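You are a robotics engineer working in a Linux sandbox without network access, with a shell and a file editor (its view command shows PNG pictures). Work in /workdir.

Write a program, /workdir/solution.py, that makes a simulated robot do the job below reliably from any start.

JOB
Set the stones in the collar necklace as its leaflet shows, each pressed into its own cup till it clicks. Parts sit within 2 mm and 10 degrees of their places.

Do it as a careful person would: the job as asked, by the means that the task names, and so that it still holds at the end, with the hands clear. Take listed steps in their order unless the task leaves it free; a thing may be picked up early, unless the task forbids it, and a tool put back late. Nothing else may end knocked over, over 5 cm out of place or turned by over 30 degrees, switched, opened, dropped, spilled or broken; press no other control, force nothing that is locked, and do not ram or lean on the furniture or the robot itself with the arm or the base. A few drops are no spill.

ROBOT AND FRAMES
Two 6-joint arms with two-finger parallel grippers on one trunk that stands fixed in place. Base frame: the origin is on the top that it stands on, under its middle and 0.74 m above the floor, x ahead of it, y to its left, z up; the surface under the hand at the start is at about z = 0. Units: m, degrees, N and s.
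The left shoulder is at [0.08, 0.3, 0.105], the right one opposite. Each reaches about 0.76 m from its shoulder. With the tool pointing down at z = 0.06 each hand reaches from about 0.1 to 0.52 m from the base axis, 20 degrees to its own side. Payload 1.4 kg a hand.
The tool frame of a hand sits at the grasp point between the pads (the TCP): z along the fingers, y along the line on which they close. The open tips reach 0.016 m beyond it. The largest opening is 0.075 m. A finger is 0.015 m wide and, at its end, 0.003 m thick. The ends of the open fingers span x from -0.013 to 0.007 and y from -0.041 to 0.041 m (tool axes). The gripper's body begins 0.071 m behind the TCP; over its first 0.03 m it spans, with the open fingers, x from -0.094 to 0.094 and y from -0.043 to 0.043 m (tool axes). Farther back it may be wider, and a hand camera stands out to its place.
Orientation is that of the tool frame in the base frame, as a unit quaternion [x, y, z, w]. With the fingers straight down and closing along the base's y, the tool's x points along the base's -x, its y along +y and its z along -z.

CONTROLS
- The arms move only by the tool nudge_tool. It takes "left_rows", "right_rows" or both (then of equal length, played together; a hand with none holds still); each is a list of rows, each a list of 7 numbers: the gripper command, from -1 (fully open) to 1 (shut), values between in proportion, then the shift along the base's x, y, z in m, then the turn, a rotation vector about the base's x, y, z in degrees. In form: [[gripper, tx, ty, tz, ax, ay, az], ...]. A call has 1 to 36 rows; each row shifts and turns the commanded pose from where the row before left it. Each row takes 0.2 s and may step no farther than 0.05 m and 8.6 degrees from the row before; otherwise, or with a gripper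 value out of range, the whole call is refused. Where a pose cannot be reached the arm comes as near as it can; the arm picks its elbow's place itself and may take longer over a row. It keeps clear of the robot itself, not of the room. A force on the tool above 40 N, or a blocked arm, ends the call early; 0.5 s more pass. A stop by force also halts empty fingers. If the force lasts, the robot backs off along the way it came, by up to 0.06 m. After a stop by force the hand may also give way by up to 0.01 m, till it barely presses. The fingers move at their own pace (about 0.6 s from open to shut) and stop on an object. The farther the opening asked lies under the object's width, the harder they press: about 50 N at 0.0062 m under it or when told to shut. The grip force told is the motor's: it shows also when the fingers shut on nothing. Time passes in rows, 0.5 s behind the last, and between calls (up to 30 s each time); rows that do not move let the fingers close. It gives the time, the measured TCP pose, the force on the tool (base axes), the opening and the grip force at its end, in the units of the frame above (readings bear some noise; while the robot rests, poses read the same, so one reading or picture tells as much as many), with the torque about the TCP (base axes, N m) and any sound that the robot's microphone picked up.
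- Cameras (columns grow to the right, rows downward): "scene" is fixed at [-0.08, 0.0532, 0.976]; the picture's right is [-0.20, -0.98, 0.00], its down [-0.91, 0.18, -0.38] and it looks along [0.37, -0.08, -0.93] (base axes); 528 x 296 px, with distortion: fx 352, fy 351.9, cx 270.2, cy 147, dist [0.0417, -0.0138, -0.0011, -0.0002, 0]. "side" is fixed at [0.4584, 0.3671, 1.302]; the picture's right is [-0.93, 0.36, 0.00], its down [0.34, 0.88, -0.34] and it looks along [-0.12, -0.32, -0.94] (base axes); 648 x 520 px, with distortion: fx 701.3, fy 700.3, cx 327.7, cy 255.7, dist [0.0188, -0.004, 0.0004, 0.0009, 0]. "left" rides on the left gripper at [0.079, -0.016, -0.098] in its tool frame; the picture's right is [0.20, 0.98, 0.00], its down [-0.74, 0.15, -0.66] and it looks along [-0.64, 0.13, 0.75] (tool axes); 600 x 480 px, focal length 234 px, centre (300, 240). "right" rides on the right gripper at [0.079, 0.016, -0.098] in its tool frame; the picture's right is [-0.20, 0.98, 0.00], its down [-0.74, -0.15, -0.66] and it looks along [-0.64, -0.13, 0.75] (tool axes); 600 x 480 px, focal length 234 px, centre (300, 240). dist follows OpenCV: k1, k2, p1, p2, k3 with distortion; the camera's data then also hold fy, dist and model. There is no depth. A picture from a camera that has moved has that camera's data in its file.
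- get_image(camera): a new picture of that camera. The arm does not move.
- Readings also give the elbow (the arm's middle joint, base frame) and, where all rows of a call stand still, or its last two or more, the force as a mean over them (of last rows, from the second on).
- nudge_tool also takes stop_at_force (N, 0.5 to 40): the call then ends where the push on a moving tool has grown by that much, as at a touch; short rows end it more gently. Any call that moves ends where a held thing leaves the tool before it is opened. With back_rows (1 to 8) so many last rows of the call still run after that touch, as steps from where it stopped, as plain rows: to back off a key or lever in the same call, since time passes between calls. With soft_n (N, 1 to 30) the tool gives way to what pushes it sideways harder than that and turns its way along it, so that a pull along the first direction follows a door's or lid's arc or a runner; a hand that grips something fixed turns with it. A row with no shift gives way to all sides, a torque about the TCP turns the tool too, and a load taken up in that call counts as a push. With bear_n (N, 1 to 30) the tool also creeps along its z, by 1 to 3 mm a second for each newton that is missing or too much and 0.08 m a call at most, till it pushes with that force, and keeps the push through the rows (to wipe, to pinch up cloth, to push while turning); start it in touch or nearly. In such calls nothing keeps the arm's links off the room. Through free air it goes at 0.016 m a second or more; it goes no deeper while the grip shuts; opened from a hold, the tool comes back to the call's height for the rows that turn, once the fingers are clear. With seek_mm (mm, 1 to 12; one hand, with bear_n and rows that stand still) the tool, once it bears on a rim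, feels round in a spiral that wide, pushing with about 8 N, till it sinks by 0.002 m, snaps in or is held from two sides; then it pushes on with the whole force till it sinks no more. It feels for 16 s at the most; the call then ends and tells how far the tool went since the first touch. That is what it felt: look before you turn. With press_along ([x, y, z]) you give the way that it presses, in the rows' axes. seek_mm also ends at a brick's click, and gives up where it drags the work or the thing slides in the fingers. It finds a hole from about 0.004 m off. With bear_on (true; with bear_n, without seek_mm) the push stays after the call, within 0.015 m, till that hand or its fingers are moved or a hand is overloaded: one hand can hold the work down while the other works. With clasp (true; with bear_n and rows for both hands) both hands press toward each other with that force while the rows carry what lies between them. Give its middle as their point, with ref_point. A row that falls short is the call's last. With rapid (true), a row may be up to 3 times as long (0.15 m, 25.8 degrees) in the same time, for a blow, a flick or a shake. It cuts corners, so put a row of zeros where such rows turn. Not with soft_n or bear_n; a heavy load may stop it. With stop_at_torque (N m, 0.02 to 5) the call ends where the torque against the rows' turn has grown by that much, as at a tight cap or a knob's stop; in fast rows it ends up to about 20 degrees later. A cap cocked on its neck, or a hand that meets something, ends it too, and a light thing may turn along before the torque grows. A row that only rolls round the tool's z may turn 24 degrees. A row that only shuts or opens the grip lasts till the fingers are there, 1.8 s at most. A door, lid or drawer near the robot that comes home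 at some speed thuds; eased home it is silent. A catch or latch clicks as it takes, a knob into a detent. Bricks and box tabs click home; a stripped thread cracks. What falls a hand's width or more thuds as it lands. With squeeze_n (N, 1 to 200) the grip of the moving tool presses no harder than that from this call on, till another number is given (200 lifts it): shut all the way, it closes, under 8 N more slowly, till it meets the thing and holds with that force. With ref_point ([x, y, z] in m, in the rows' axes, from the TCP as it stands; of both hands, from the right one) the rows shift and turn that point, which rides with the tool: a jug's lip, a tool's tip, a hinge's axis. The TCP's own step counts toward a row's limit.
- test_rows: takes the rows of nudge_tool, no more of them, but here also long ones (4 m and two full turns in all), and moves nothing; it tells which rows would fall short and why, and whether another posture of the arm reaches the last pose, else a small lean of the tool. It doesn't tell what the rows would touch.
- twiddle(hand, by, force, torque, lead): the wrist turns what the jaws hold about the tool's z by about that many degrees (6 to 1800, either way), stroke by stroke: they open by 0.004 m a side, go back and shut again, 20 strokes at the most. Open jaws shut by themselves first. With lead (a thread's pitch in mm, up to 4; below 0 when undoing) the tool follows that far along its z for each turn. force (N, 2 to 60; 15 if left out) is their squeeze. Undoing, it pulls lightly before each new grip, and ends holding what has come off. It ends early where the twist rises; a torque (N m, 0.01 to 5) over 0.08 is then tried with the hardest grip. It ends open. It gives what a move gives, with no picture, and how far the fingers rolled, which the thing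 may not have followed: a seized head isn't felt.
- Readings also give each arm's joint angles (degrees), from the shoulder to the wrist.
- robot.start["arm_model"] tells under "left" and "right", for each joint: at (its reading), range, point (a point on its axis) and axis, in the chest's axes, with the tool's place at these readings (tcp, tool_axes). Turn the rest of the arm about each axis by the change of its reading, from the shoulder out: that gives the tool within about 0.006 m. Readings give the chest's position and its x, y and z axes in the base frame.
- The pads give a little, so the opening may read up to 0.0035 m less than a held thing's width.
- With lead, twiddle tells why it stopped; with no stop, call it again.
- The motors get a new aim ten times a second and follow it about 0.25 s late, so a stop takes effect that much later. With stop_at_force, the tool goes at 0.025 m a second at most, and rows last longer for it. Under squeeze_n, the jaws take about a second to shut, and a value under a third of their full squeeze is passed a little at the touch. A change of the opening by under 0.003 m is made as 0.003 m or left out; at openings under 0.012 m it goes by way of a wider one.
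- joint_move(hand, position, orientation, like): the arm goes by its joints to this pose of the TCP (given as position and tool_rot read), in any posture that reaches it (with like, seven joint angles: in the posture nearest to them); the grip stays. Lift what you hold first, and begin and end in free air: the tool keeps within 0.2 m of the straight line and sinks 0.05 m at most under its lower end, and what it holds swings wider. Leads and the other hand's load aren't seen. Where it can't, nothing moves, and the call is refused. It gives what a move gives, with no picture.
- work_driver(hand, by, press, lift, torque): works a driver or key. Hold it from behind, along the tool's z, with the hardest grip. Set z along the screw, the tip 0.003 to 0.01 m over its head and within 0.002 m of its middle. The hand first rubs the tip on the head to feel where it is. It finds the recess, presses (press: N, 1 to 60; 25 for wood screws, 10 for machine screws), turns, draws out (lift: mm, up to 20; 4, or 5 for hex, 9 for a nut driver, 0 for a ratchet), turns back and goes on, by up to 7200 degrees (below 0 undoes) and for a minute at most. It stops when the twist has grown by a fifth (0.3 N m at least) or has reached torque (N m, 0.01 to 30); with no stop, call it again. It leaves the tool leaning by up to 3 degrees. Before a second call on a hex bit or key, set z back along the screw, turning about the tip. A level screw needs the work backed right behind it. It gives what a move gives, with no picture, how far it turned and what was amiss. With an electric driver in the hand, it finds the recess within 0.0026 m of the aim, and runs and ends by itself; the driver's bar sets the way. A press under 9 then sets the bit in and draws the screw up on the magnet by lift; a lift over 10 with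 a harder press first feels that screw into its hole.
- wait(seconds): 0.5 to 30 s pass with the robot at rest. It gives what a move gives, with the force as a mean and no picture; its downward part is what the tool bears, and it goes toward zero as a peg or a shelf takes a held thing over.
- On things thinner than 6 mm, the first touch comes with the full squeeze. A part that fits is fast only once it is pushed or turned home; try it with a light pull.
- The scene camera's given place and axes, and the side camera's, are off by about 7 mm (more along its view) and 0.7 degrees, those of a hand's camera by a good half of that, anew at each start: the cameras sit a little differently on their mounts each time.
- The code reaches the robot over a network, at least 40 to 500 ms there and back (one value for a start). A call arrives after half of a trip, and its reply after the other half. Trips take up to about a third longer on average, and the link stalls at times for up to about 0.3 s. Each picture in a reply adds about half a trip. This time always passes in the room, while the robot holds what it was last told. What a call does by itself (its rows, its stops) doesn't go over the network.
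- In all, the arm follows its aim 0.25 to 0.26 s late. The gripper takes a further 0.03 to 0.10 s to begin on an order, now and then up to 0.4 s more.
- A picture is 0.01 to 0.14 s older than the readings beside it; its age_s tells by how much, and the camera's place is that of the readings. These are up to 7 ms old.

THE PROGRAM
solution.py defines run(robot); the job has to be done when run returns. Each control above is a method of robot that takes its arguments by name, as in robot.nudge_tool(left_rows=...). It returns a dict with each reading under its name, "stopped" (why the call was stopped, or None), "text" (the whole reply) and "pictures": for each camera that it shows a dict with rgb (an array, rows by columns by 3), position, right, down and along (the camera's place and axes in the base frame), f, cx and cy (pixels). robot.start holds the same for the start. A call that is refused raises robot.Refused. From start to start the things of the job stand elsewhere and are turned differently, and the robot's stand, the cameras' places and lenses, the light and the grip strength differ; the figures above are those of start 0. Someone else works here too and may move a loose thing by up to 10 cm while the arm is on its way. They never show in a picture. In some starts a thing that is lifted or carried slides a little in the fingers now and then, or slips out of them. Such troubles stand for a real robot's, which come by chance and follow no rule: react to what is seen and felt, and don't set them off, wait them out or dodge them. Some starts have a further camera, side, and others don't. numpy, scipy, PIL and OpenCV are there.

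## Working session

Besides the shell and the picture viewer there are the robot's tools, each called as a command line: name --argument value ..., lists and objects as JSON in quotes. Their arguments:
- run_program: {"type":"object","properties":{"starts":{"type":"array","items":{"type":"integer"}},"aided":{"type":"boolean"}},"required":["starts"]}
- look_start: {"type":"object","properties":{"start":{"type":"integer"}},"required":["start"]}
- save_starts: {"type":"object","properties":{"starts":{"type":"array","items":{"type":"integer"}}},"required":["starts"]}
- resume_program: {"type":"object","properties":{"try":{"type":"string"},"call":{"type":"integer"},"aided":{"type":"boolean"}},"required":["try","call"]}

Start 0 reads:
time_s: 0.0
left_position: [0.3962, 0.2957, 0.1277]
left_tool_rot: [-0.001, 1.0, -0.003, -0.004]
left_wrist_force: [-0.6, -1.5, -0.3]
left_wrist_torque: [-0.01, -0.01, -0.02]
left_grip_width: 0.075
left_gripper_force: 0.0
left_joint angles: [0.5, 24.9, 0.0, 73.6, 82.1, 89.6, 0.5]
left_elbow: [0.1909, 0.2989, 0.344]
right_position: [0.3971, -0.2959, 0.1243]
right_tool_rot: [0.001, 1.0, 0.004, -0.008]
right_wrist_force: [-0.5, 0.5, 0.1]
right_wrist_torque: [0.03, 0.0, 0.04]
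right_grip_width: 0.075
right_gripper_force: 0.0
right_joint angles: [0.4, 25.5, 0.0, 73.7, 81.8, 89.6, 0.6]
right_elbow: [0.1931, -0.299, 0.3432]
chest position: [-0.0001, 0.0002, 0.1051]
chest axes: [[1.0, 0.0, 0.0], [0.0, 1.0, 0.0], [0.0, 0.0, 1.0]]
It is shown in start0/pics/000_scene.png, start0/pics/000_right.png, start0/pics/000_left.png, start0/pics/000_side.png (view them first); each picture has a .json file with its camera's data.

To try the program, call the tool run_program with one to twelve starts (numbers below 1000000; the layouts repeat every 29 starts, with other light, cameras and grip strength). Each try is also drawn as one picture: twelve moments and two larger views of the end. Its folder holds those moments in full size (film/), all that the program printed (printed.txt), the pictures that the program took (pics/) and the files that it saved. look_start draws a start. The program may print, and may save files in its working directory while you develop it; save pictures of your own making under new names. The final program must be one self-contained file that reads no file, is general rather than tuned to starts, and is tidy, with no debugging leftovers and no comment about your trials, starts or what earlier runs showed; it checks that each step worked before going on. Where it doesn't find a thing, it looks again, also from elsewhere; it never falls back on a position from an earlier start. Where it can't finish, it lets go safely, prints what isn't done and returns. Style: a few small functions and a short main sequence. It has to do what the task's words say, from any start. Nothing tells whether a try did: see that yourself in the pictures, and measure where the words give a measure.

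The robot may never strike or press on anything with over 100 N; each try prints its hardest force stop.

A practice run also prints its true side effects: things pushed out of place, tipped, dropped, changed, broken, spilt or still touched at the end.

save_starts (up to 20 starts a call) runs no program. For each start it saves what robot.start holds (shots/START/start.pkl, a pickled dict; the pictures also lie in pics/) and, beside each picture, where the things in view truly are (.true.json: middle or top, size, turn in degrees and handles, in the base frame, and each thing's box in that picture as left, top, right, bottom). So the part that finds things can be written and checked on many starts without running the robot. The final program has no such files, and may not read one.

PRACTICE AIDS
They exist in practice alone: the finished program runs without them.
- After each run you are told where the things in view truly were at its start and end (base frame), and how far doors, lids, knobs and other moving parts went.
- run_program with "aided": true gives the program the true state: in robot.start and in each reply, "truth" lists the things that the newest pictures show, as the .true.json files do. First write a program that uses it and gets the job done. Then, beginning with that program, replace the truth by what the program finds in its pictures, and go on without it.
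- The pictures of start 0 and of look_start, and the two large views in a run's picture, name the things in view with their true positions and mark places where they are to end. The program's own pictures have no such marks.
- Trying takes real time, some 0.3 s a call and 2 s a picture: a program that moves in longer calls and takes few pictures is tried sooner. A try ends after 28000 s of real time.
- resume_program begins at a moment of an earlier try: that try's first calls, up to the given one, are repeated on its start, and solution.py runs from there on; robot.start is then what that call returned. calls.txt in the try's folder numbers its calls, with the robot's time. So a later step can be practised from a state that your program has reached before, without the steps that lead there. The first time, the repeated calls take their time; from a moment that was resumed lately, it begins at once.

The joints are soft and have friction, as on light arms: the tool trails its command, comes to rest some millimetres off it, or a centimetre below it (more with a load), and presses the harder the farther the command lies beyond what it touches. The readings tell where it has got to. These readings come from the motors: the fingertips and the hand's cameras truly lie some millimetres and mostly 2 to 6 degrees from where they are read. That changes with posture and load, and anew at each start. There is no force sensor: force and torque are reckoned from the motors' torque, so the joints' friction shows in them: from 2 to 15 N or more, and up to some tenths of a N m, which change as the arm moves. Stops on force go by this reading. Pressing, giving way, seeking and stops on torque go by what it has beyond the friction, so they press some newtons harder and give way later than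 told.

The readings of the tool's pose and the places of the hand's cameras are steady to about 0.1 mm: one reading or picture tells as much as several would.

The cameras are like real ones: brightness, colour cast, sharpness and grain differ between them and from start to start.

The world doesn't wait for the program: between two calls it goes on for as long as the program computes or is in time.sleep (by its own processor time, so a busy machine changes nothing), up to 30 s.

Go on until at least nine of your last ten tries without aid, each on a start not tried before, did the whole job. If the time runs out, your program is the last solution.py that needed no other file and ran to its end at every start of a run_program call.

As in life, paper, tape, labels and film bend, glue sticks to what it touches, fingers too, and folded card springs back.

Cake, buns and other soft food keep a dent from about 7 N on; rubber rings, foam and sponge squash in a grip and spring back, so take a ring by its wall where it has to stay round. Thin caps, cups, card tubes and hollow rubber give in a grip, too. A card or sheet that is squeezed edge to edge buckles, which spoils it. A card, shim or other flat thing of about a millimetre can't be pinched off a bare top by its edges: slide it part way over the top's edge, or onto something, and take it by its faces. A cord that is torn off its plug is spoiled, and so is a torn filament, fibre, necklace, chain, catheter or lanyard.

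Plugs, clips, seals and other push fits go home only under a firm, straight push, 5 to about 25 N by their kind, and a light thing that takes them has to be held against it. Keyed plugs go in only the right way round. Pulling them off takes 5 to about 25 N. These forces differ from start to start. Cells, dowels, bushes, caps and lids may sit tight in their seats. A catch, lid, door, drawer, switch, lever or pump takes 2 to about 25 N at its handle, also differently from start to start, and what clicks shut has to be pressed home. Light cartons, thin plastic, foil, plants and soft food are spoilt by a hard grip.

```bash
cd /workdir; ls -laR . | head -60; cat start0/pics/*.json | head -150
```

```text
.:
total 16
drwxr-xr-x  4 agent agent 4096 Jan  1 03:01 .
drwxr-xr-x 22 root  root  4096 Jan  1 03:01 ..
drwxr-xr-x  2 agent agent 4096 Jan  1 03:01 pics
drwxr-xr-x  3 agent agent 4096 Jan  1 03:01 start0

./pics:
total 8
drwxr-xr-x 2 agent agent 4096 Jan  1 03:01 .
drwxr-xr-x 4 agent agent 4096 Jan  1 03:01 ..

./start0:
total 12
drwxr-xr-x 3 agent agent 4096 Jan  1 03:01 .
drwxr-xr-x 4 agent agent 4096 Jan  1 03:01 ..
drwxr-xr-x 2 agent agent 4096 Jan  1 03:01 pics

./start0/pics:
total 1656
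drwxr-xr-x 2 agent agent   4096 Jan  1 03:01 .
drwxr-xr-x 3 agent agent   4096 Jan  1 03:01 ..
-rw-r--r-- 1 agent agent    199 Jan  1  1970 000_left.json
-rw-r--r-- 1 agent agent 455509 Jan  1  1970 000_left.png
-rw-r--r-- 1 agent agent    199 Jan  1  1970 000_right.json
-rw-r--r-- 1 agent agent 476849 Jan  1  1970 000_right.png
-rw-r--r-- 1 agent agent    275 Jan  1  1970 000_scene.json
-rw-r--r-- 1 agent agent 234747 Jan  1  1970 000_scene.png
-rw-r--r-- 1 agent agent    274 Jan  1  1970 000_side.json
-rw-r--r-- 1 agent agent 493513 Jan  1  1970 000_side.png
{"position": [0.3185, 0.2792, 0.2248], "right": [-0.2043, 0.9789, -0.0035], "down": [0.7448, 0.1578, 0.6484], "along": [0.6353, 0.1299, -0.7613], "f": 234.0, "cx": 300.0, "cy": 240.0, "age_s": 0.026}{"position": [0.3194, -0.2801, 0.2244], "right": [0.2051, 0.9788, 0.0047], "down": [0.7484, -0.1599, 0.6436], "along": [0.6307, -0.1285, -0.7653], "f": 234.0, "cx": 300.0, "cy": 240.0, "age_s": 0.05}{"position": [-0.08, 0.0532, 0.976], "right": [-0.1988, -0.98, 0.0], "down": [-0.9072, 0.1841, -0.3782], "along": [0.3707, -0.0752, -0.9257], "f": 352.0, "cx": 270.2, "cy": 147.0, "fy": 351.9, "dist": [0.0417, -0.0138, -0.0011, -0.0002, 0], "model": "radial", "age_s": 0.034}{"position": [0.4584, 0.3671, 1.302], "right": [-0.9339, 0.3574, 0.0], "down": [0.3361, 0.8781, -0.3406], "along": [-0.1217, -0.3181, -0.9402], "f": 701.3, "cx": 327.7, "cy": 255.7, "fy": 700.3, "dist": [0.0188, -0.004, 0.0004, 0.0009, 0], "model": "radial", "age_s": 0.045}
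```

View /workdir/start0/pics/000_scene.png

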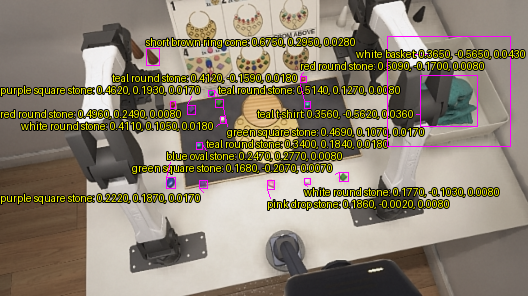

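View /workdir/start0/pics/000_right.png

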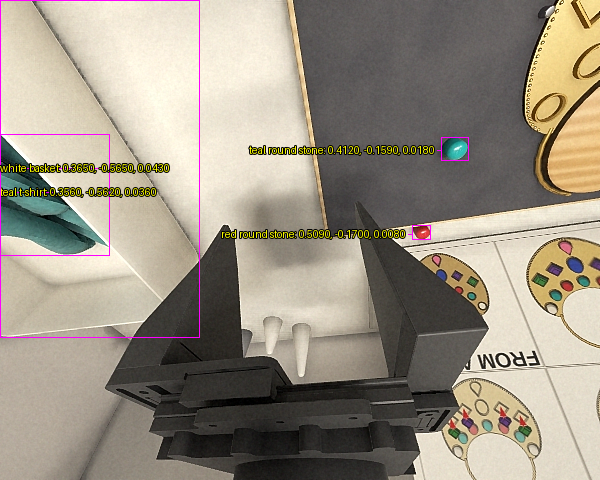

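View /workdir/start0/pics/000_left.png

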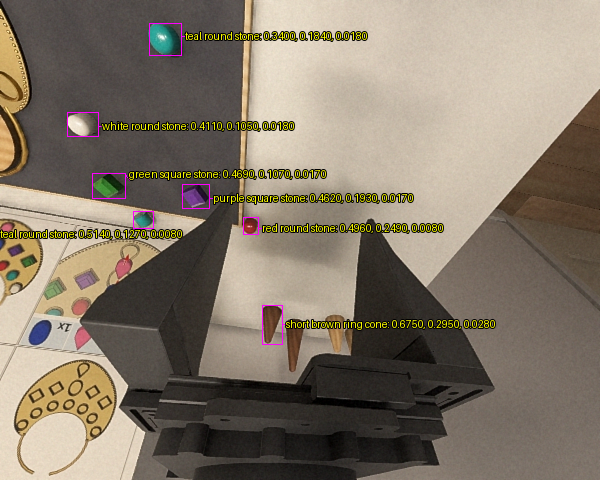

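View /workdir/start0/pics/000_side.png

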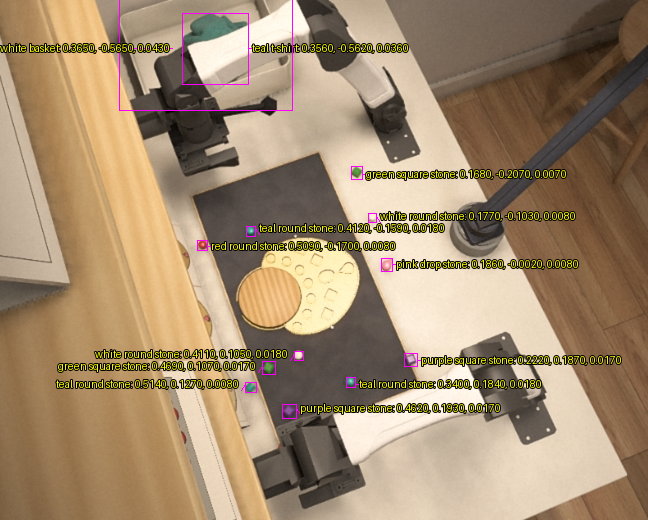

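save_starts --starts '[0,1,2,3,4,5,6,7,8,9,10,11,12,13,14,15,16,17,18,19]'

```text
shots/0: start.pkl, pics/000_scene.true.json, pics/000_right.true.json, pics/000_left.true.json, pics/000_side.true.json
shots/1: start.pkl, pics/000_scene.true.json, pics/000_right.true.json, pics/000_left.true.json, pics/000_side.true.json
shots/2: start.pkl, pics/000_scene.true.json, pics/000_right.true.json, pics/000_left.true.json, pics/000_side.true.json
shots/3: start.pkl, pics/000_scene.true.json, pics/000_right.true.json, pics/000_left.true.json, pics/000_side.true.json
shots/4: start.pkl, pics/000_scene.true.json, pics/000_right.true.json, pics/000_left.true.json, pics/000_side.true.json
shots/5: start.pkl, pics/000_scene.true.json, pics/000_right.true.json, pics/000_left.true.json, pics/000_side.true.json
shots/6: start.pkl, pics/000_scene.true.json, pics/000_right.true.json, pics/000_left.true.json, pics/000_side.true.json
shots/7: start.pkl, pics/000_scene.true.json, pics/000_right.true.json, pics/000_left.true.json, pics/000_side.true.json
shots/8: start.pkl, pics/000_scene.true.json, pics/000_right.true.json, pics/000_left.true.json, pics/000_side.true.json
shots/9: start.pkl, pics/000_scene.true.json, pics/000_right.true.json, pics/000_left.true.json, pics/000_side.true.json
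shots/10: start.pkl, pics/000_scene.true.json, pics/000_right.true.json, pics/000_left.true.json, pics/000_side.true.json
shots/11: start.pkl, pics/000_scene.true.json, pics/000_right.true.json, pics/000_left.true.json, pics/000_side.true.json
shots/12: start.pkl, pics/000_scene.true.json, pics/000_right.true.json, pics/000_left.true.json, pics/000_side.true.json
shots/13: start.pkl, pics/000_scene.true.json, pics/000_right.true.json, pics/000_left.true.json, pics/000_side.true.json
shots/14: start.pkl, pics/000_scene.true.json, pics/000_right.true.json, pics/000_left.true.json, pics/000_side.true.json
shots/15: start.pkl, pics/000_scene.true.json, pics/000_right.true.json, pics/000_left.true.json, pics/000_side.true.json
shots/16: start.pkl, pics/000_scene.true.json, pics/000_right.true.json, pics/000_left.true.json, pics/000_side.true.json
shots/17: start.pkl, pics/000_scene.true.json, pics/000_right.true.json, pics/000_left.true.json, pics/000_side.true.json
shots/18: start.pkl, pics/000_scene.true.json, pics/000_right.true.json, pics/000_left.true.json, pics/000_side.true.json
shots/19: start.pkl, pics/000_scene.true.json, pics/000_right.true.json, pics/000_left.true.json, pics/000_side.true.json
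```

```bash
cd /workdir; nproc; free -g; python3 -c "import cv2, scipy, numpy; print(cv2.__version__, scipy.__version__, numpy.__version__)"; python3 --version; pip list 2>/dev/null
```

```text
2
               total        used        free      shared  buff/cache   available
Mem:               3           0           3           0           0           3
Swap:              0           0           0
4.12.0 1.16.1 2.3.5
Python 3.13.15
```

```bash
cd /workdir; ls -R shots/0; python3 - <<'E'
import pickle, json
d=pickle.load(open('shots/0/start.pkl','rb'))
def show(x,ind=0):
    for k,v in x.items():
        if isinstance(v,dict):
            print(' '*ind+k+':'); show(v,ind+2)
        elif hasattr(v,'shape'): print(' '*ind+k, v.shape, v.dtype)
        else: print(' '*ind+k, repr(v)[:1500])
show(d)
E
cat shots/0/pics/000_side.true.json
```

```text
shots/0:
pics
start.pkl

shots/0/pics:
000_left.json
000_left.png
000_left.true.json
000_right.json
000_right.png
000_right.true.json
000_scene.json
000_scene.png
000_scene.true.json
000_side.json
000_side.png
000_side.true.json
stopped None
text 'time_s: 0.0\nleft_position: [0.3962, 0.2957, 0.1277]\nleft_tool_rot: [-0.001, 1.0, -0.003, -0.004]\nleft_wrist_force: [-0.6, -1.5, -0.3]\nleft_wrist_torque: [-0.01, -0.01, -0.02]\nleft_grip_width: 0.075\nleft_gripper_force: 0.0\nleft_joint angles: [0.5, 24.9, 0.0, 73.6, 82.1, 89.6, 0.5]\nleft_elbow: [0.1909, 0.2989, 0.344]\nright_position: [0.3971, -0.2959, 0.1243]\nright_tool_rot: [0.001, 1.0, 0.004, -0.008]\nright_wrist_force: [-0.5, 0.5, 0.1]\nright_wrist_torque: [0.03, 0.0, 0.04]\nright_grip_width: 0.075\nright_gripper_force: 0.0\nright_joint angles: [0.4, 25.5, 0.0, 73.7, 81.8, 89.6, 0.6]\nright_elbow: [0.1931, -0.299, 0.3432]\nchest position: [-0.0001, 0.0002, 0.1051]\nchest axes: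 [[1.0, 0.0, 0.0], [0.0, 1.0, 0.0], [0.0, 0.0, 1.0]]'
time_s 0.0
left_position [0.3962, 0.2957, 0.1277]
left_tool_rot [-0.001, 1.0, -0.003, -0.004]
left_wrist_force [-0.6, -1.5, -0.3]
left_wrist_torque [-0.01, -0.01, -0.02]
left_grip_width 0.075
left_gripper_force 0.0
left_joint angles [0.5, 24.9, 0.0, 73.6, 82.1, 89.6, 0.5]
left_elbow [0.1909, 0.2989, 0.344]
right_position [0.3971, -0.2959, 0.1243]
right_tool_rot [0.001, 1.0, 0.004, -0.008]
right_wrist_force [-0.5, 0.5, 0.1]
right_wrist_torque [0.03, 0.0, 0.04]
right_grip_width 0.075
right_gripper_force 0.0
right_joint angles [0.4, 25.5, 0.0, 73.7, 81.8, 89.6, 0.6]
right_elbow [0.1931, -0.299, 0.3432]
chest position [-0.0001, 0.0002, 0.1051]
chest axes [[1.0, 0.0, 0.0], [0.0, 1.0, 0.0], [0.0, 0.0, 1.0]]
pictures:
  scene:
    position (3,) float64
    right (3,) float64
    down (3,) float64
    along (3,) float64
    f 352.0
    cx 270.2
    cy 147.0
    fy 351.9
    dist (5,) float64
    model 'radial'
    age_s 0.034
    rgb (296, 528, 3) uint8
  right:
    position (3,) float64
    right (3,) float64
    down (3,) float64
    along (3,) float64
    f 234.0
    cx 300.0
    cy 240.0
    age_s 0.05
    rgb (480, 600, 3) uint8
  left:
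    position (3,) float64
    right (3,) float64
    down (3,) float64
    along (3,) float64
    f 234.0
    cx 300.0
    cy 240.0
    age_s 0.026
    rgb (480, 600, 3) uint8
  side:
    position (3,) float64
    right (3,) float64
    down (3,) float64
    along (3,) float64
    f 701.3
    cx 327.7
    cy 255.7
    fy 700.3
    dist (5,) float64
    model 'radial'
    age_s 0.045
    rgb (520, 648, 3) uint8
arm_model:
  left:
    at [0.47, 24.94, 0.0, 73.56, 82.05, 89.59, 0.54]
    range [[-148.0, 173.0], [-88.0, 118.0], [0.0, 0.0], [2.0, 175.0], [-88.0, 88.0], [2.0, 178.0], [-118.0, 118.0]]
    point [[0.06, 0.3, -0.0409], [0.08, 0.2998, 0.0], [0.08, 0.2998, 0.0], [0.1913, 0.2989, 0.2394], [0.4425, 0.2968, 0.2626], [0.4813, 0.2965, 0.1882], [0.4414, 0.2966, 0.1533]]
    axis [[0.0, 0.0, -1.0], [0.0083, 1.0, 0.0], [0.0, 0.0, 0.0], [0.0083, 1.0, 0.0], [0.0083, 1.0, 0.0], [0.9999, -0.0083, -0.0095], [0.0096, 0.007, 0.9999]]
    slides [False, False, False, False, False, False, False]
    tcp [0.3962, 0.2956, 0.0227]
    tool_axes [[-1.0, -0.0012, 0.0096], [-0.0012, 1.0, -0.007], [-0.0096, -0.007, -0.9999]]
  right:
    at [0.42, 25.46, 0.0, 73.65, 81.77, 89.61, 0.56]
    range [[-148.0, 173.0], [-88.0, 118.0], [0.0, 0.0], [2.0, 175.0], [-88.0, 88.0], [2.0, 178.0], [-118.0, 118.0]]
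    point [[0.06, -0.3, -0.0409], [0.08, -0.2998, 0.0], [0.08, -0.2998, 0.0], [0.1935, -0.299, 0.2384], [0.4449, -0.2972, 0.2588], [0.4833, -0.2969, 0.1842], [0.4432, -0.297, 0.1496]]
    axis [[0.0, 0.0, 1.0], [-0.0073, 1.0, 0.0], [0.0, 0.0, 0.0], [-0.0073, 1.0, 0.0], [-0.0073, 1.0, 0.0], [-0.9999, -0.0073, 0.0153], [-0.0154, 0.0068, -0.9999]]
    slides [False, False, False, False, False, False, False]
    tcp [0.3972, -0.296, 0.0192]
    tool_axes [[-0.9999, 0.0025, 0.0154], [0.0026, 1.0, 0.0067], [-0.0154, 0.0068, -0.9999]]
{"time_s": 0.0, "things": [{"name": "teal round stone", "centre": [0.514, 0.127, 0.008], "size": [0.016, 0.016, 0.015], "yaw": 116.0, "tilt": 90, "foot_top_z": [-0.004, 0.019], "box": [245, 382, 256, 392]}, {"name": "teal round stone", "centre": [0.34, 0.184, 0.018], "size": [0.016, 0.016, 0.015], "yaw": 158.0, "tilt": 0, "foot_top_z": [0.01, 0.025], "box": [346, 377, 355, 387]}, {"name": "teal round stone", "centre": [0.412, -0.159, 0.018], "size": [0.016, 0.016, 0.015], "yaw": 24.0, "tilt": 0, "foot_top_z": [0.01, 0.025], "box": [246, 226, 255, 236]}, {"name": "red round stone", "centre": [0.496, 0.249, 0.008], "size": [0.016, 0.016, 0.015], "yaw": 73.0, "tilt": 0, "foot_top_z": [0.0, 0.015]}, {"name": "red round stone", "centre": [0.509, -0.17, 0.008], "size": [0.016, 0.016, 0.015], "yaw": -71.0, "tilt": 0, "foot_top_z": [0.0, 0.015], "box": [197, 240, 207, 250]}, {"name": "white round stone", "centre": [0.177, -0.103, 0.008], "size": [0.016, 0.016, 0.015], "yaw": 74.0, "tilt": 0, "foot_top_z": [0.0, 0.015], "box": [368, 213, 376, 222]}, {"name": "white round stone", "centre": [0.411, 0.105, 0.018], "size": [0.016, 0.016, 0.015], "yaw": 113.0, "tilt": 0, "foot_top_z": [0.01, 0.025], "box": [294, 351, 303, 360]}, {"name": "purple square stone",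 "centre": [0.462, 0.193, 0.017], "size": [0.024, 0.024, 0.014], "yaw": 77.0, "tilt": 0, "foot_top_z": [0.01, 0.025], "box": [282, 404, 296, 418]}, {"name": "purple square stone", "centre": [0.222, 0.187, 0.017], "size": [0.024, 0.024, 0.014], "yaw": 44.0, "tilt": 0, "foot_top_z": [0.01, 0.025], "box": [404, 353, 417, 366]}, {"name": "green square stone", "centre": [0.168, -0.207, 0.007], "size": [0.024, 0.024, 0.014], "yaw": 168.0, "tilt": 0, "foot_top_z": [0.0, 0.015], "box": [351, 166, 362, 179]}, {"name": "green square stone", "centre": [0.469, 0.107, 0.017], "size": [0.024, 0.024, 0.014], "yaw": -6.0, "tilt": 0, "foot_top_z": [0.01, 0.025], "box": [262, 361, 275, 374]}, {"name": "blue oval stone", "centre": [0.247, 0.277, 0.008], "size": [0.022, 0.03, 0.015], "yaw": -116.0, "tilt": 0, "foot_top_z": [0.0, 0.015]}, {"name": "pink drop stone", "centre": [0.186, -0.002, 0.008], "size": [0.019, 0.028, 0.015], "yaw": 118.0, "tilt": 0, "foot_top_z": [0.0, 0.015], "box": [381, 258, 392, 271]}, {"name": "teal t-shirt", "centre": [0.356, -0.562, 0.036], "corners": [[0.256, -0.633, 0.008], [0.305, -0.663, 0.008], [0.473, -0.515, 0.012], [0.4, -0.463, 0.006]], "top_z": 0.115, "own_corners": [[0.36, -0.641, 0.005], [0.352, -0.569, 0.005], [0.454, -0.513, 0.005], [0.279, -0.617, 0.005]], "lies_open": 0.2, "neck": [0.379, -0.478, 0.009], "box": [182, 13, 248, 84]}, {"name": "white basket", "centre": [0.365, -0.565, 0.043], "size": [0.3, 0.24, 0.085], "yaw": 0.0, "tilt": 0, "foot_top_z": [0.0, 0.085], "box": [119, -10, 292, 110]}, {"name": "short brown ring cone", "centre": [0.675, 0.295, 0.028], "size": [0.034, 0.034, 0.055], "yaw": -90.0, "tilt": 0, "foot_top_z": [0.0, 0.055]}]}
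```

look_start --start 1

```text
time_s: 0.0
left_position: [0.3974, 0.2953, 0.1276]
left_tool_rot: [0.0, 1.0, -0.004, -0.003]
left_wrist_force: [0.1, 0.5, -0.2]
left_wrist_torque: [0.0, 0.0, -0.01]
left_grip_width: 0.0749
left_gripper_force: 0.1
left_joint angles: [0.5, 25.0, 0.0, 73.5, 81.8, 89.5, 0.5]
left_elbow: [0.1911, 0.2988, 0.344]
right_position: [0.3967, -0.2954, 0.1242]
right_tool_rot: [0.001, 1.0, 0.004, -0.01]
right_wrist_force: [0.2, 0.1, -0.1]
right_wrist_torque: [0.0, -0.02, -0.02]
right_grip_width: 0.0749
right_gripper_force: 0.0
right_joint angles: [0.5, 25.5, 0.0, 73.6, 82.0, 89.6, 0.6]
right_elbow: [0.1939, -0.299, 0.3429]
chest position: [-0.0, -0.0, 0.105]
chest axes: [[1.0, 0.0, 0.0], [0.0, 1.0, 0.0], [0.0, 0.0, 1.0]]
pictures: runs/002_start1/pics/000_scene.png, runs/002_start1/pics/000_right.png, runs/002_start1/pics/000_left.png, runs/002_start1/pics/000_side.png
```

```bash
cd /workdir; mkdir -p tmp; python3 - <<'E'
import cv2, numpy as np, glob, os
ims=[]
for s in range(20):
    im=cv2.imread(f'shots/{s}/pics/000_scene.png'); print(s, im.shape, os.listdir(f'shots/{s}/pics').__len__())
    im=cv2.resize(im,(528,296)); cv2.putText(im,str(s),(5,20),0,0.7,(0,0,255),2)
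    ims.append(im)
cv2.imwrite('tmp/sc_a.png',np.vstack([np.hstack(ims[i*3:i*3+3]) for i in range(4)]))
im=cv2.imread('shots/0/pics/000_scene.png')
cv2.imwrite('tmp/a.png',cv2.resize(im[0:220,130:400],None,fx=5,fy=5,interpolation=cv2.INTER_CUBIC))
E
```

```text
0 (296, 528, 3) 12
1 (296, 528, 3) 12
2 (296, 528, 3) 12
3 (296, 528, 3) 12
4 (296, 528, 3) 12
5 (296, 528, 3) 12
6 (296, 528, 3) 12
7 (296, 528, 3) 12
8 (296, 528, 3) 12
9 (296, 528, 3) 12
10 (296, 528, 3) 12
11 (296, 528, 3) 12
12 (296, 528, 3) 12
13 (296, 528, 3) 12
14 (296, 528, 3) 12
15 (296, 528, 3) 12
16 (296, 528, 3) 12
17 (296, 528, 3) 12
18 (296, 528, 3) 12
19 (296, 528, 3) 12
```

View /workdir/tmp/sc_a.png

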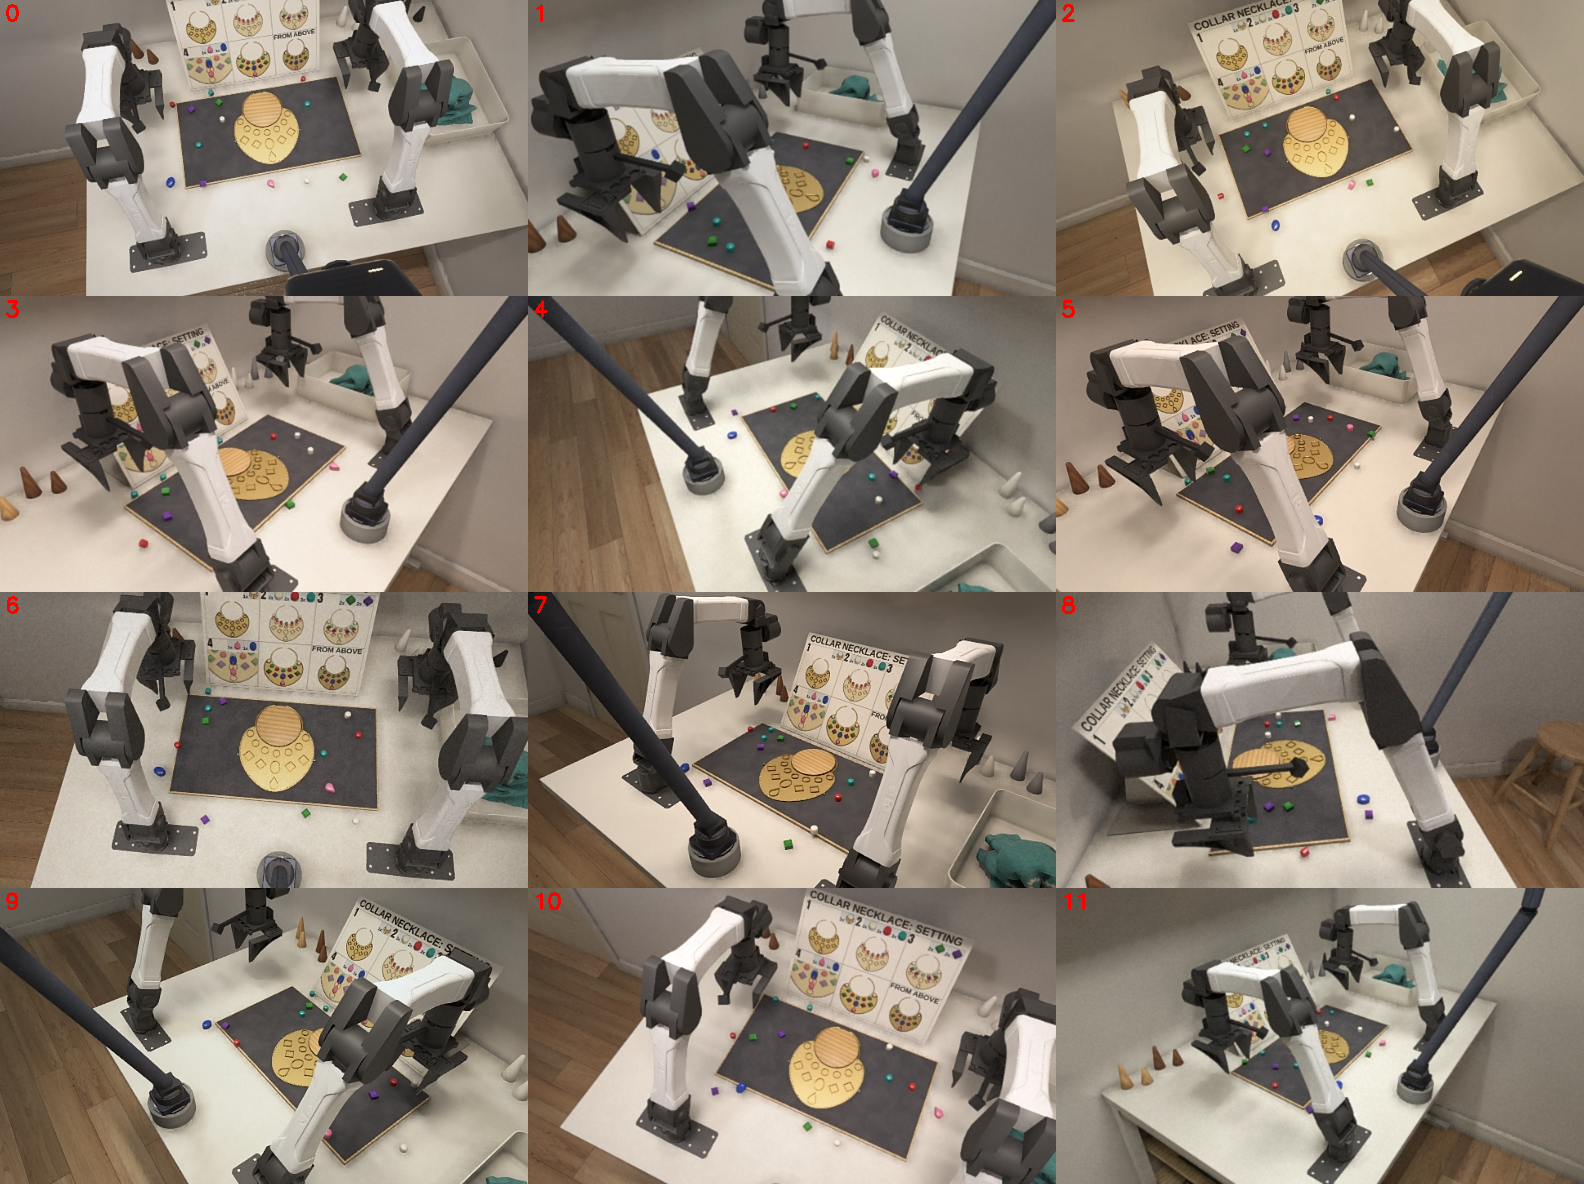

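View /workdir/tmp/a.png

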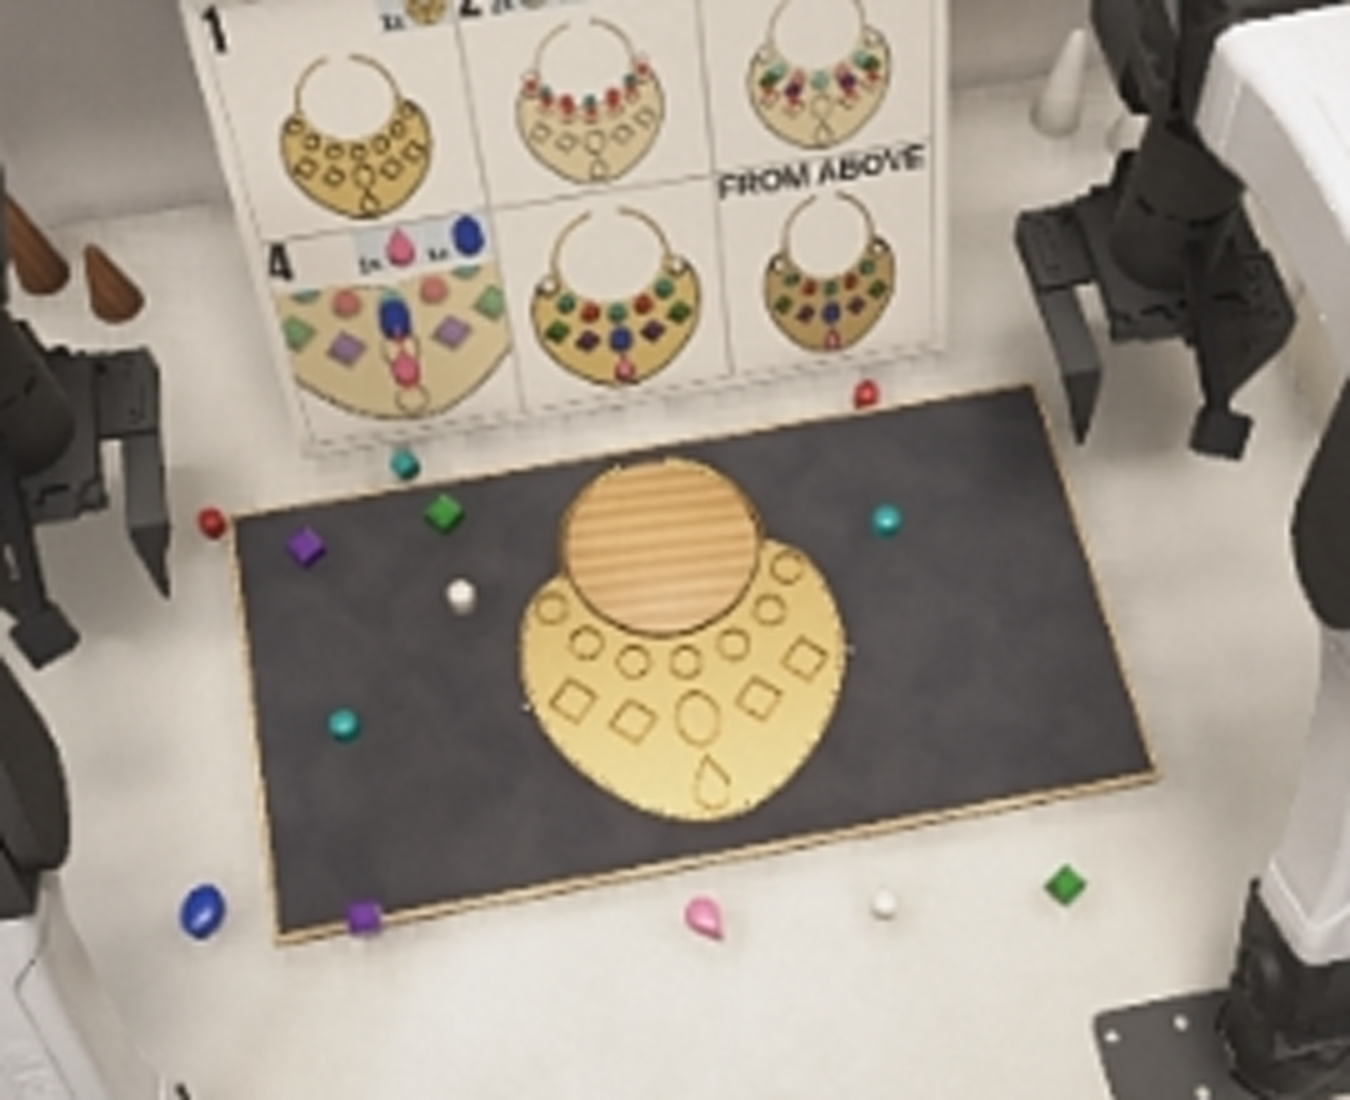

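```bash
cd /workdir; python3 - <<'E'
import json, cv2, numpy as np
for s in range(20):
    T={}
    for c in ['scene','side','left','right']:
        for t in json.load(open(f'shots/{s}/pics/000_{c}.true.json'))['things']:
            T[(t['name'],tuple(t.get('centre',[])))]=t
    print('---',s)
    print('; '.join(f"{k[0].replace(' stone','')} {k[1]} y{t.get('yaw')} t{t.get('tilt')}" for k,t in sorted(T.items()) if 'stone' in k[0]) if s<4 else len([k for k in T if 'stone' in k[0]]), [ (k[0],k[1],t.get('tilt')) for k,t in T.items() if 'stone' in k[0] and t.get('tilt')!=0], [k[0] for k in T if 'stone' not in k[0]])
ims=[]
for s in range(12):
    im=cv2.imread(f'shots/{s}/pics/000_side.png')
    im=cv2.resize(im,(486,390)); cv2.putText(im,str(s),(5,20),0,0.7,(0,0,255),2)
    ims.append(im)
cv2.imwrite('tmp/sc_a.png',np.vstack([np.hstack(ims[i*4:i*4+4]) for i in range(3)]))
E
```

```text
--- 0
blue oval (0.247, 0.277, 0.008) y-116.0 t0; green square (0.168, -0.207, 0.007) y168.0 t0; green square (0.469, 0.107, 0.017) y-6.0 t0; pink drop (0.186, -0.002, 0.008) y118.0 t0; purple square (0.222, 0.187, 0.017) y44.0 t0; purple square (0.462, 0.193, 0.017) y77.0 t0; red round (0.496, 0.249, 0.008) y73.0 t0; red round (0.509, -0.17, 0.008) y-71.0 t0; teal round (0.34, 0.184, 0.018) y158.0 t0; teal round (0.412, -0.159, 0.018) y24.0 t0; teal round (0.514, 0.127, 0.008) y116.0 t90; white round (0.177, -0.103, 0.008) y74.0 t0; white round (0.411, 0.105, 0.018) y113.0 t0 [('teal round stone', (0.514, 0.127, 0.008), 90)] ['teal t-shirt', 'white basket', 'short brown ring cone']
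--- 1
blue oval (0.127, 0.164, 0.008) y-163.0 t0; green square (0.188, -0.199, 0.017) y-45.0 t0; green square (0.337, 0.195, 0.017) y-103.0 t0; pink drop (0.116, -0.186, 0.008) y5.0 t0; purple square (0.149, 0.247, 0.007) y-134.0 t0; purple square (0.445, 0.126, 0.017) y-177.0 t0; red round (0.127, 0.097, 0.008) y-90.0 t90; red round (0.325, -0.223, 0.018) y32.0 t0; teal round (0.295, 0.196, 0.018) y-26.0 t0; teal round (0.362, 0.146, 0.018) y-170.0 t0; teal round (0.425, -0.202, 0.018) y-86.0 t0; white round (0.155, -0.243, 0.008) y-1.0 t0; white round (0.393, -0.147, 0.018) y-12.0 t0 [('red round stone', (0.127, 0.097, 0.008), 90)] ['short brown ring cone', 'short white ring cone', 'short beige ring cone']
--- 2
blue oval (0.175, 0.174, 0.008) y66.0 t0; green square (0.182, -0.114, 0.007) y37.0 t0; green square (0.417, 0.175, 0.017) y155.0 t0; pink drop (0.195, -0.064, 0.007) y126.0 t90; purple square (0.225, 0.184, 0.017) y-153.0 t0; purple square (0.381, 0.123, 0.017) y-26.0 t0; red round (0.312, 0.285, 0.008) y3.0 t90; red round (0.473, -0.14, 0.018) y-38.0 t0; teal round (0.461, 0.158, 0.018) y-158.0 t0; teal round (0.468, 0.099, 0.018) y94.0 t0; teal round (0.509, -0.128, 0.008) y-19.0 t0; white round (0.299, -0.261, 0.018) y123.0 t0; white round (0.389, -0.155, 0.018) y49.0 t0 [('red round stone', (0.312, 0.285, 0.008), 90), ('pink drop stone', (0.195, -0.064, 0.007), 90)] ['teal t-shirt', 'white basket', 'short brown ring cone']
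--- 3
blue oval (0.162, 0.232, 0.014) y109.0 t35; green square (0.159, 0.051, 0.007) y120.0 t0; green square (0.404, 0.205, 0.017) y93.0 t0; pink drop (0.15, -0.131, 0.008) y93.0 t0; purple square (0.175, 0.185, 0.017) y-89.0 t0; purple square (0.339, 0.254, 0.017) y110.0 t0; red round (0.323, 0.329, 0.008) y-18.0 t136; red round (0.349, -0.131, 0.018) y14.0 t0; teal round (0.46, 0.169, 0.008) y151.0 t0; teal round (0.461, -0.031, 0.008) y-75.0 t0; teal round (0.463, 0.251, 0.008) y-1.0 t0; white round (0.231, -0.14, 0.018) y-15.0 t0; white round (0.3, -0.178, 0.018) y-153.0 t0 [('red round stone', (0.323, 0.329, 0.008), 136), ('blue oval stone', (0.162, 0.232, 0.014), 35)] ['teal t-shirt', 'short white ring cone', 'white basket']
--- 4
13 [('red round stone', (0.472, -0.288, 0.008), 135), ('green square stone', (0.275, -0.359, 0.007), 180), ('pink drop stone', (0.157, -0.14, 0.007), 90)] ['short brown ring cone', 'short beige ring cone', 'black project board']
--- 5
13 [('teal round stone', (0.521, -0.181, 0.008), 90)] ['teal t-shirt', 'white basket', 'short brown ring cone']
--- 6
13 [('teal round stone', (0.463, 0.233, 0.008), 90)] ['teal t-shirt', 'white basket', 'short white ring cone']
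--- 7
13 [] ['teal t-shirt', 'short white ring cone', 'short brown ring cone']
--- 8
13 [('red round stone', (0.314, 0.26, 0.008), 90)] ['teal t-shirt', 'white basket', 'short brown ring cone']
--- 9
13 [('teal round stone', (0.522, 0.122, 0.008), 180)] ['black project board', 'collar necklace', 'short brown ring cone']
--- 10
13 [('blue oval stone', (0.214, 0.206, 0.015), 42)] ['teal t-shirt', 'white basket', 'black project board']
--- 11
13 [('blue oval stone', (0.192, 0.104, 0.008), 180), ('pink drop stone', (0.189, -0.162, 0.008), 180)] ['teal t-shirt', 'white basket', 'short brown ring cone']
--- 12
13 [] ['teal t-shirt', 'white basket', 'black project board']
--- 13
13 [('teal round stone', (0.526, 0.109, 0.008), 180)] ['teal t-shirt', 'white basket', 'short brown ring cone']
--- 14
13 [('red round stone', (0.31, 0.283, 0.008), 90), ('red round stone', (0.523, -0.189, 0.008), 180), ('purple square stone', (0.508, 0.165, 0.013), 43), ('pink drop stone', (0.306, -0.288, 0.014), 33)] ['teal t-shirt', 'white basket', 'short brown ring cone']
--- 15
13 [('teal round stone', (0.512, 0.152, 0.008), 90), ('teal round stone', (0.524, -0.154, 0.008), 135), ('white round stone', (0.208, -0.058, 0.008), 90)] ['teal t-shirt', 'white basket', 'black project board']
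--- 16
13 [('blue oval stone', (0.161, 0.291, 0.013), 33)] ['teal t-shirt', 'white basket', 'short white ring cone']
--- 17
13 [('red round stone', (0.362, 0.224, 0.008), 90), ('purple square stone', (0.184, 0.114, 0.009), 90), ('pink drop stone', (0.36, -0.34, 0.013), 30)] ['black project board', 'collar necklace', 'short brown ring cone']
--- 18
13 [('teal round stone', (0.461, -0.113, 0.008), 90), ('red round stone', (0.308, 0.335, 0.008), 90)] ['teal t-shirt', 'white basket', 'short white ring cone']
--- 19
13 [('red round stone', (0.498, 0.253, 0.008), 90), ('white round stone', (0.207, -0.242, 0.008), 90)] ['teal t-shirt', 'white basket', 'short brown ring cone']
```

View /workdir/tmp/sc_a.png

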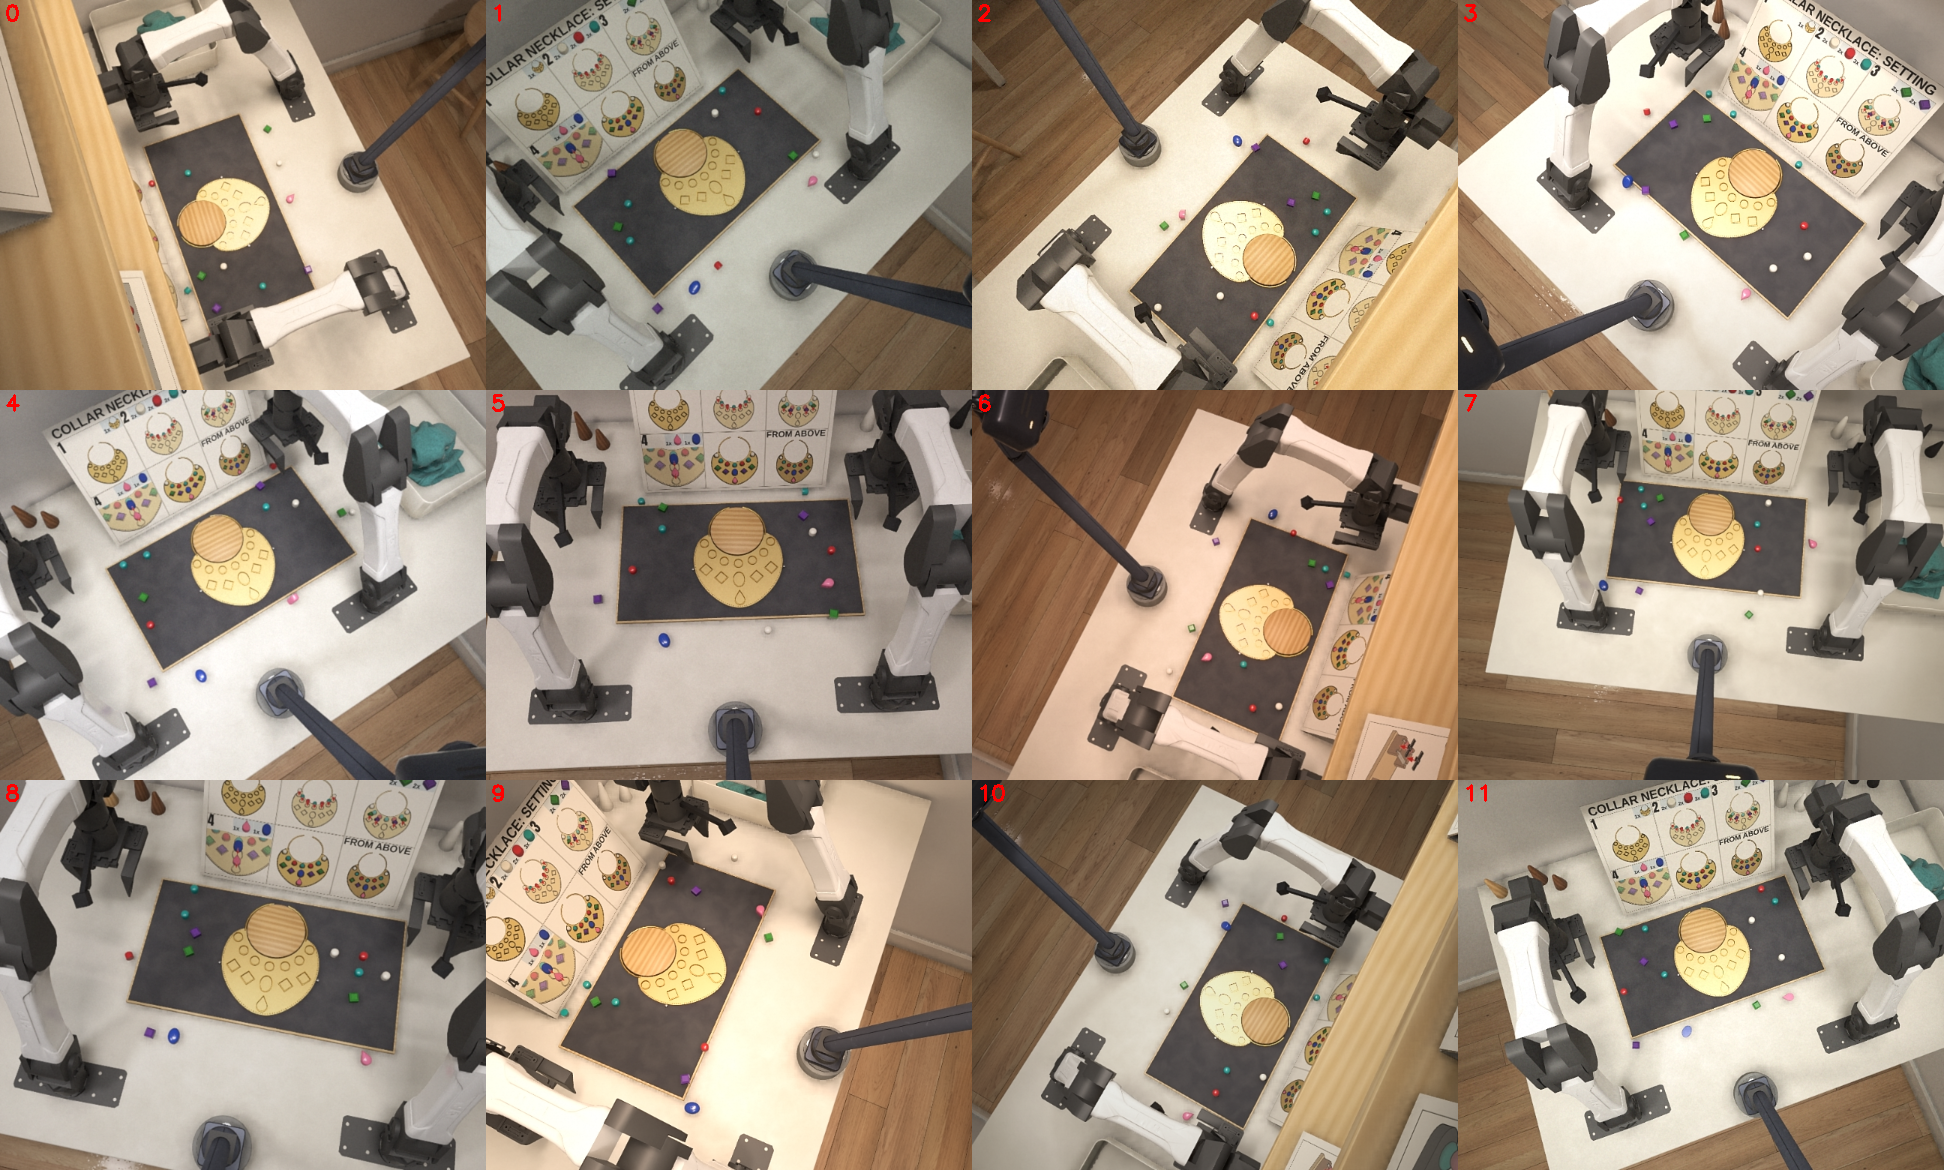

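save_starts --starts '[20,21,22,23,24,25,26,27,28,29,30,31]'

```text
shots/20: start.pkl, pics/000_scene.true.json, pics/000_right.true.json, pics/000_left.true.json, pics/000_side.true.json
shots/21: start.pkl, pics/000_scene.true.json, pics/000_right.true.json, pics/000_left.true.json, pics/000_side.true.json
shots/22: start.pkl, pics/000_scene.true.json, pics/000_right.true.json, pics/000_left.true.json, pics/000_side.true.json
shots/23: start.pkl, pics/000_scene.true.json, pics/000_right.true.json, pics/000_left.true.json, pics/000_side.true.json
shots/24: start.pkl, pics/000_scene.true.json, pics/000_right.true.json, pics/000_left.true.json, pics/000_side.true.json
shots/25: start.pkl, pics/000_scene.true.json, pics/000_right.true.json, pics/000_left.true.json, pics/000_side.true.json
shots/26: start.pkl, pics/000_scene.true.json, pics/000_right.true.json, pics/000_left.true.json, pics/000_side.true.json
shots/27: start.pkl, pics/000_scene.true.json, pics/000_right.true.json, pics/000_left.true.json, pics/000_side.true.json
shots/28: start.pkl, pics/000_scene.true.json, pics/000_right.true.json, pics/000_left.true.json, pics/000_side.true.json
shots/29: start.pkl, pics/000_scene.true.json, pics/000_right.true.json, pics/000_left.true.json, pics/000_side.true.json
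shots/30: start.pkl, pics/000_scene.true.json, pics/000_right.true.json, pics/000_left.true.json, pics/000_side.true.json
shots/31: start.pkl, pics/000_scene.true.json, pics/000_right.true.json, pics/000_left.true.json, pics/000_side.true.json
```

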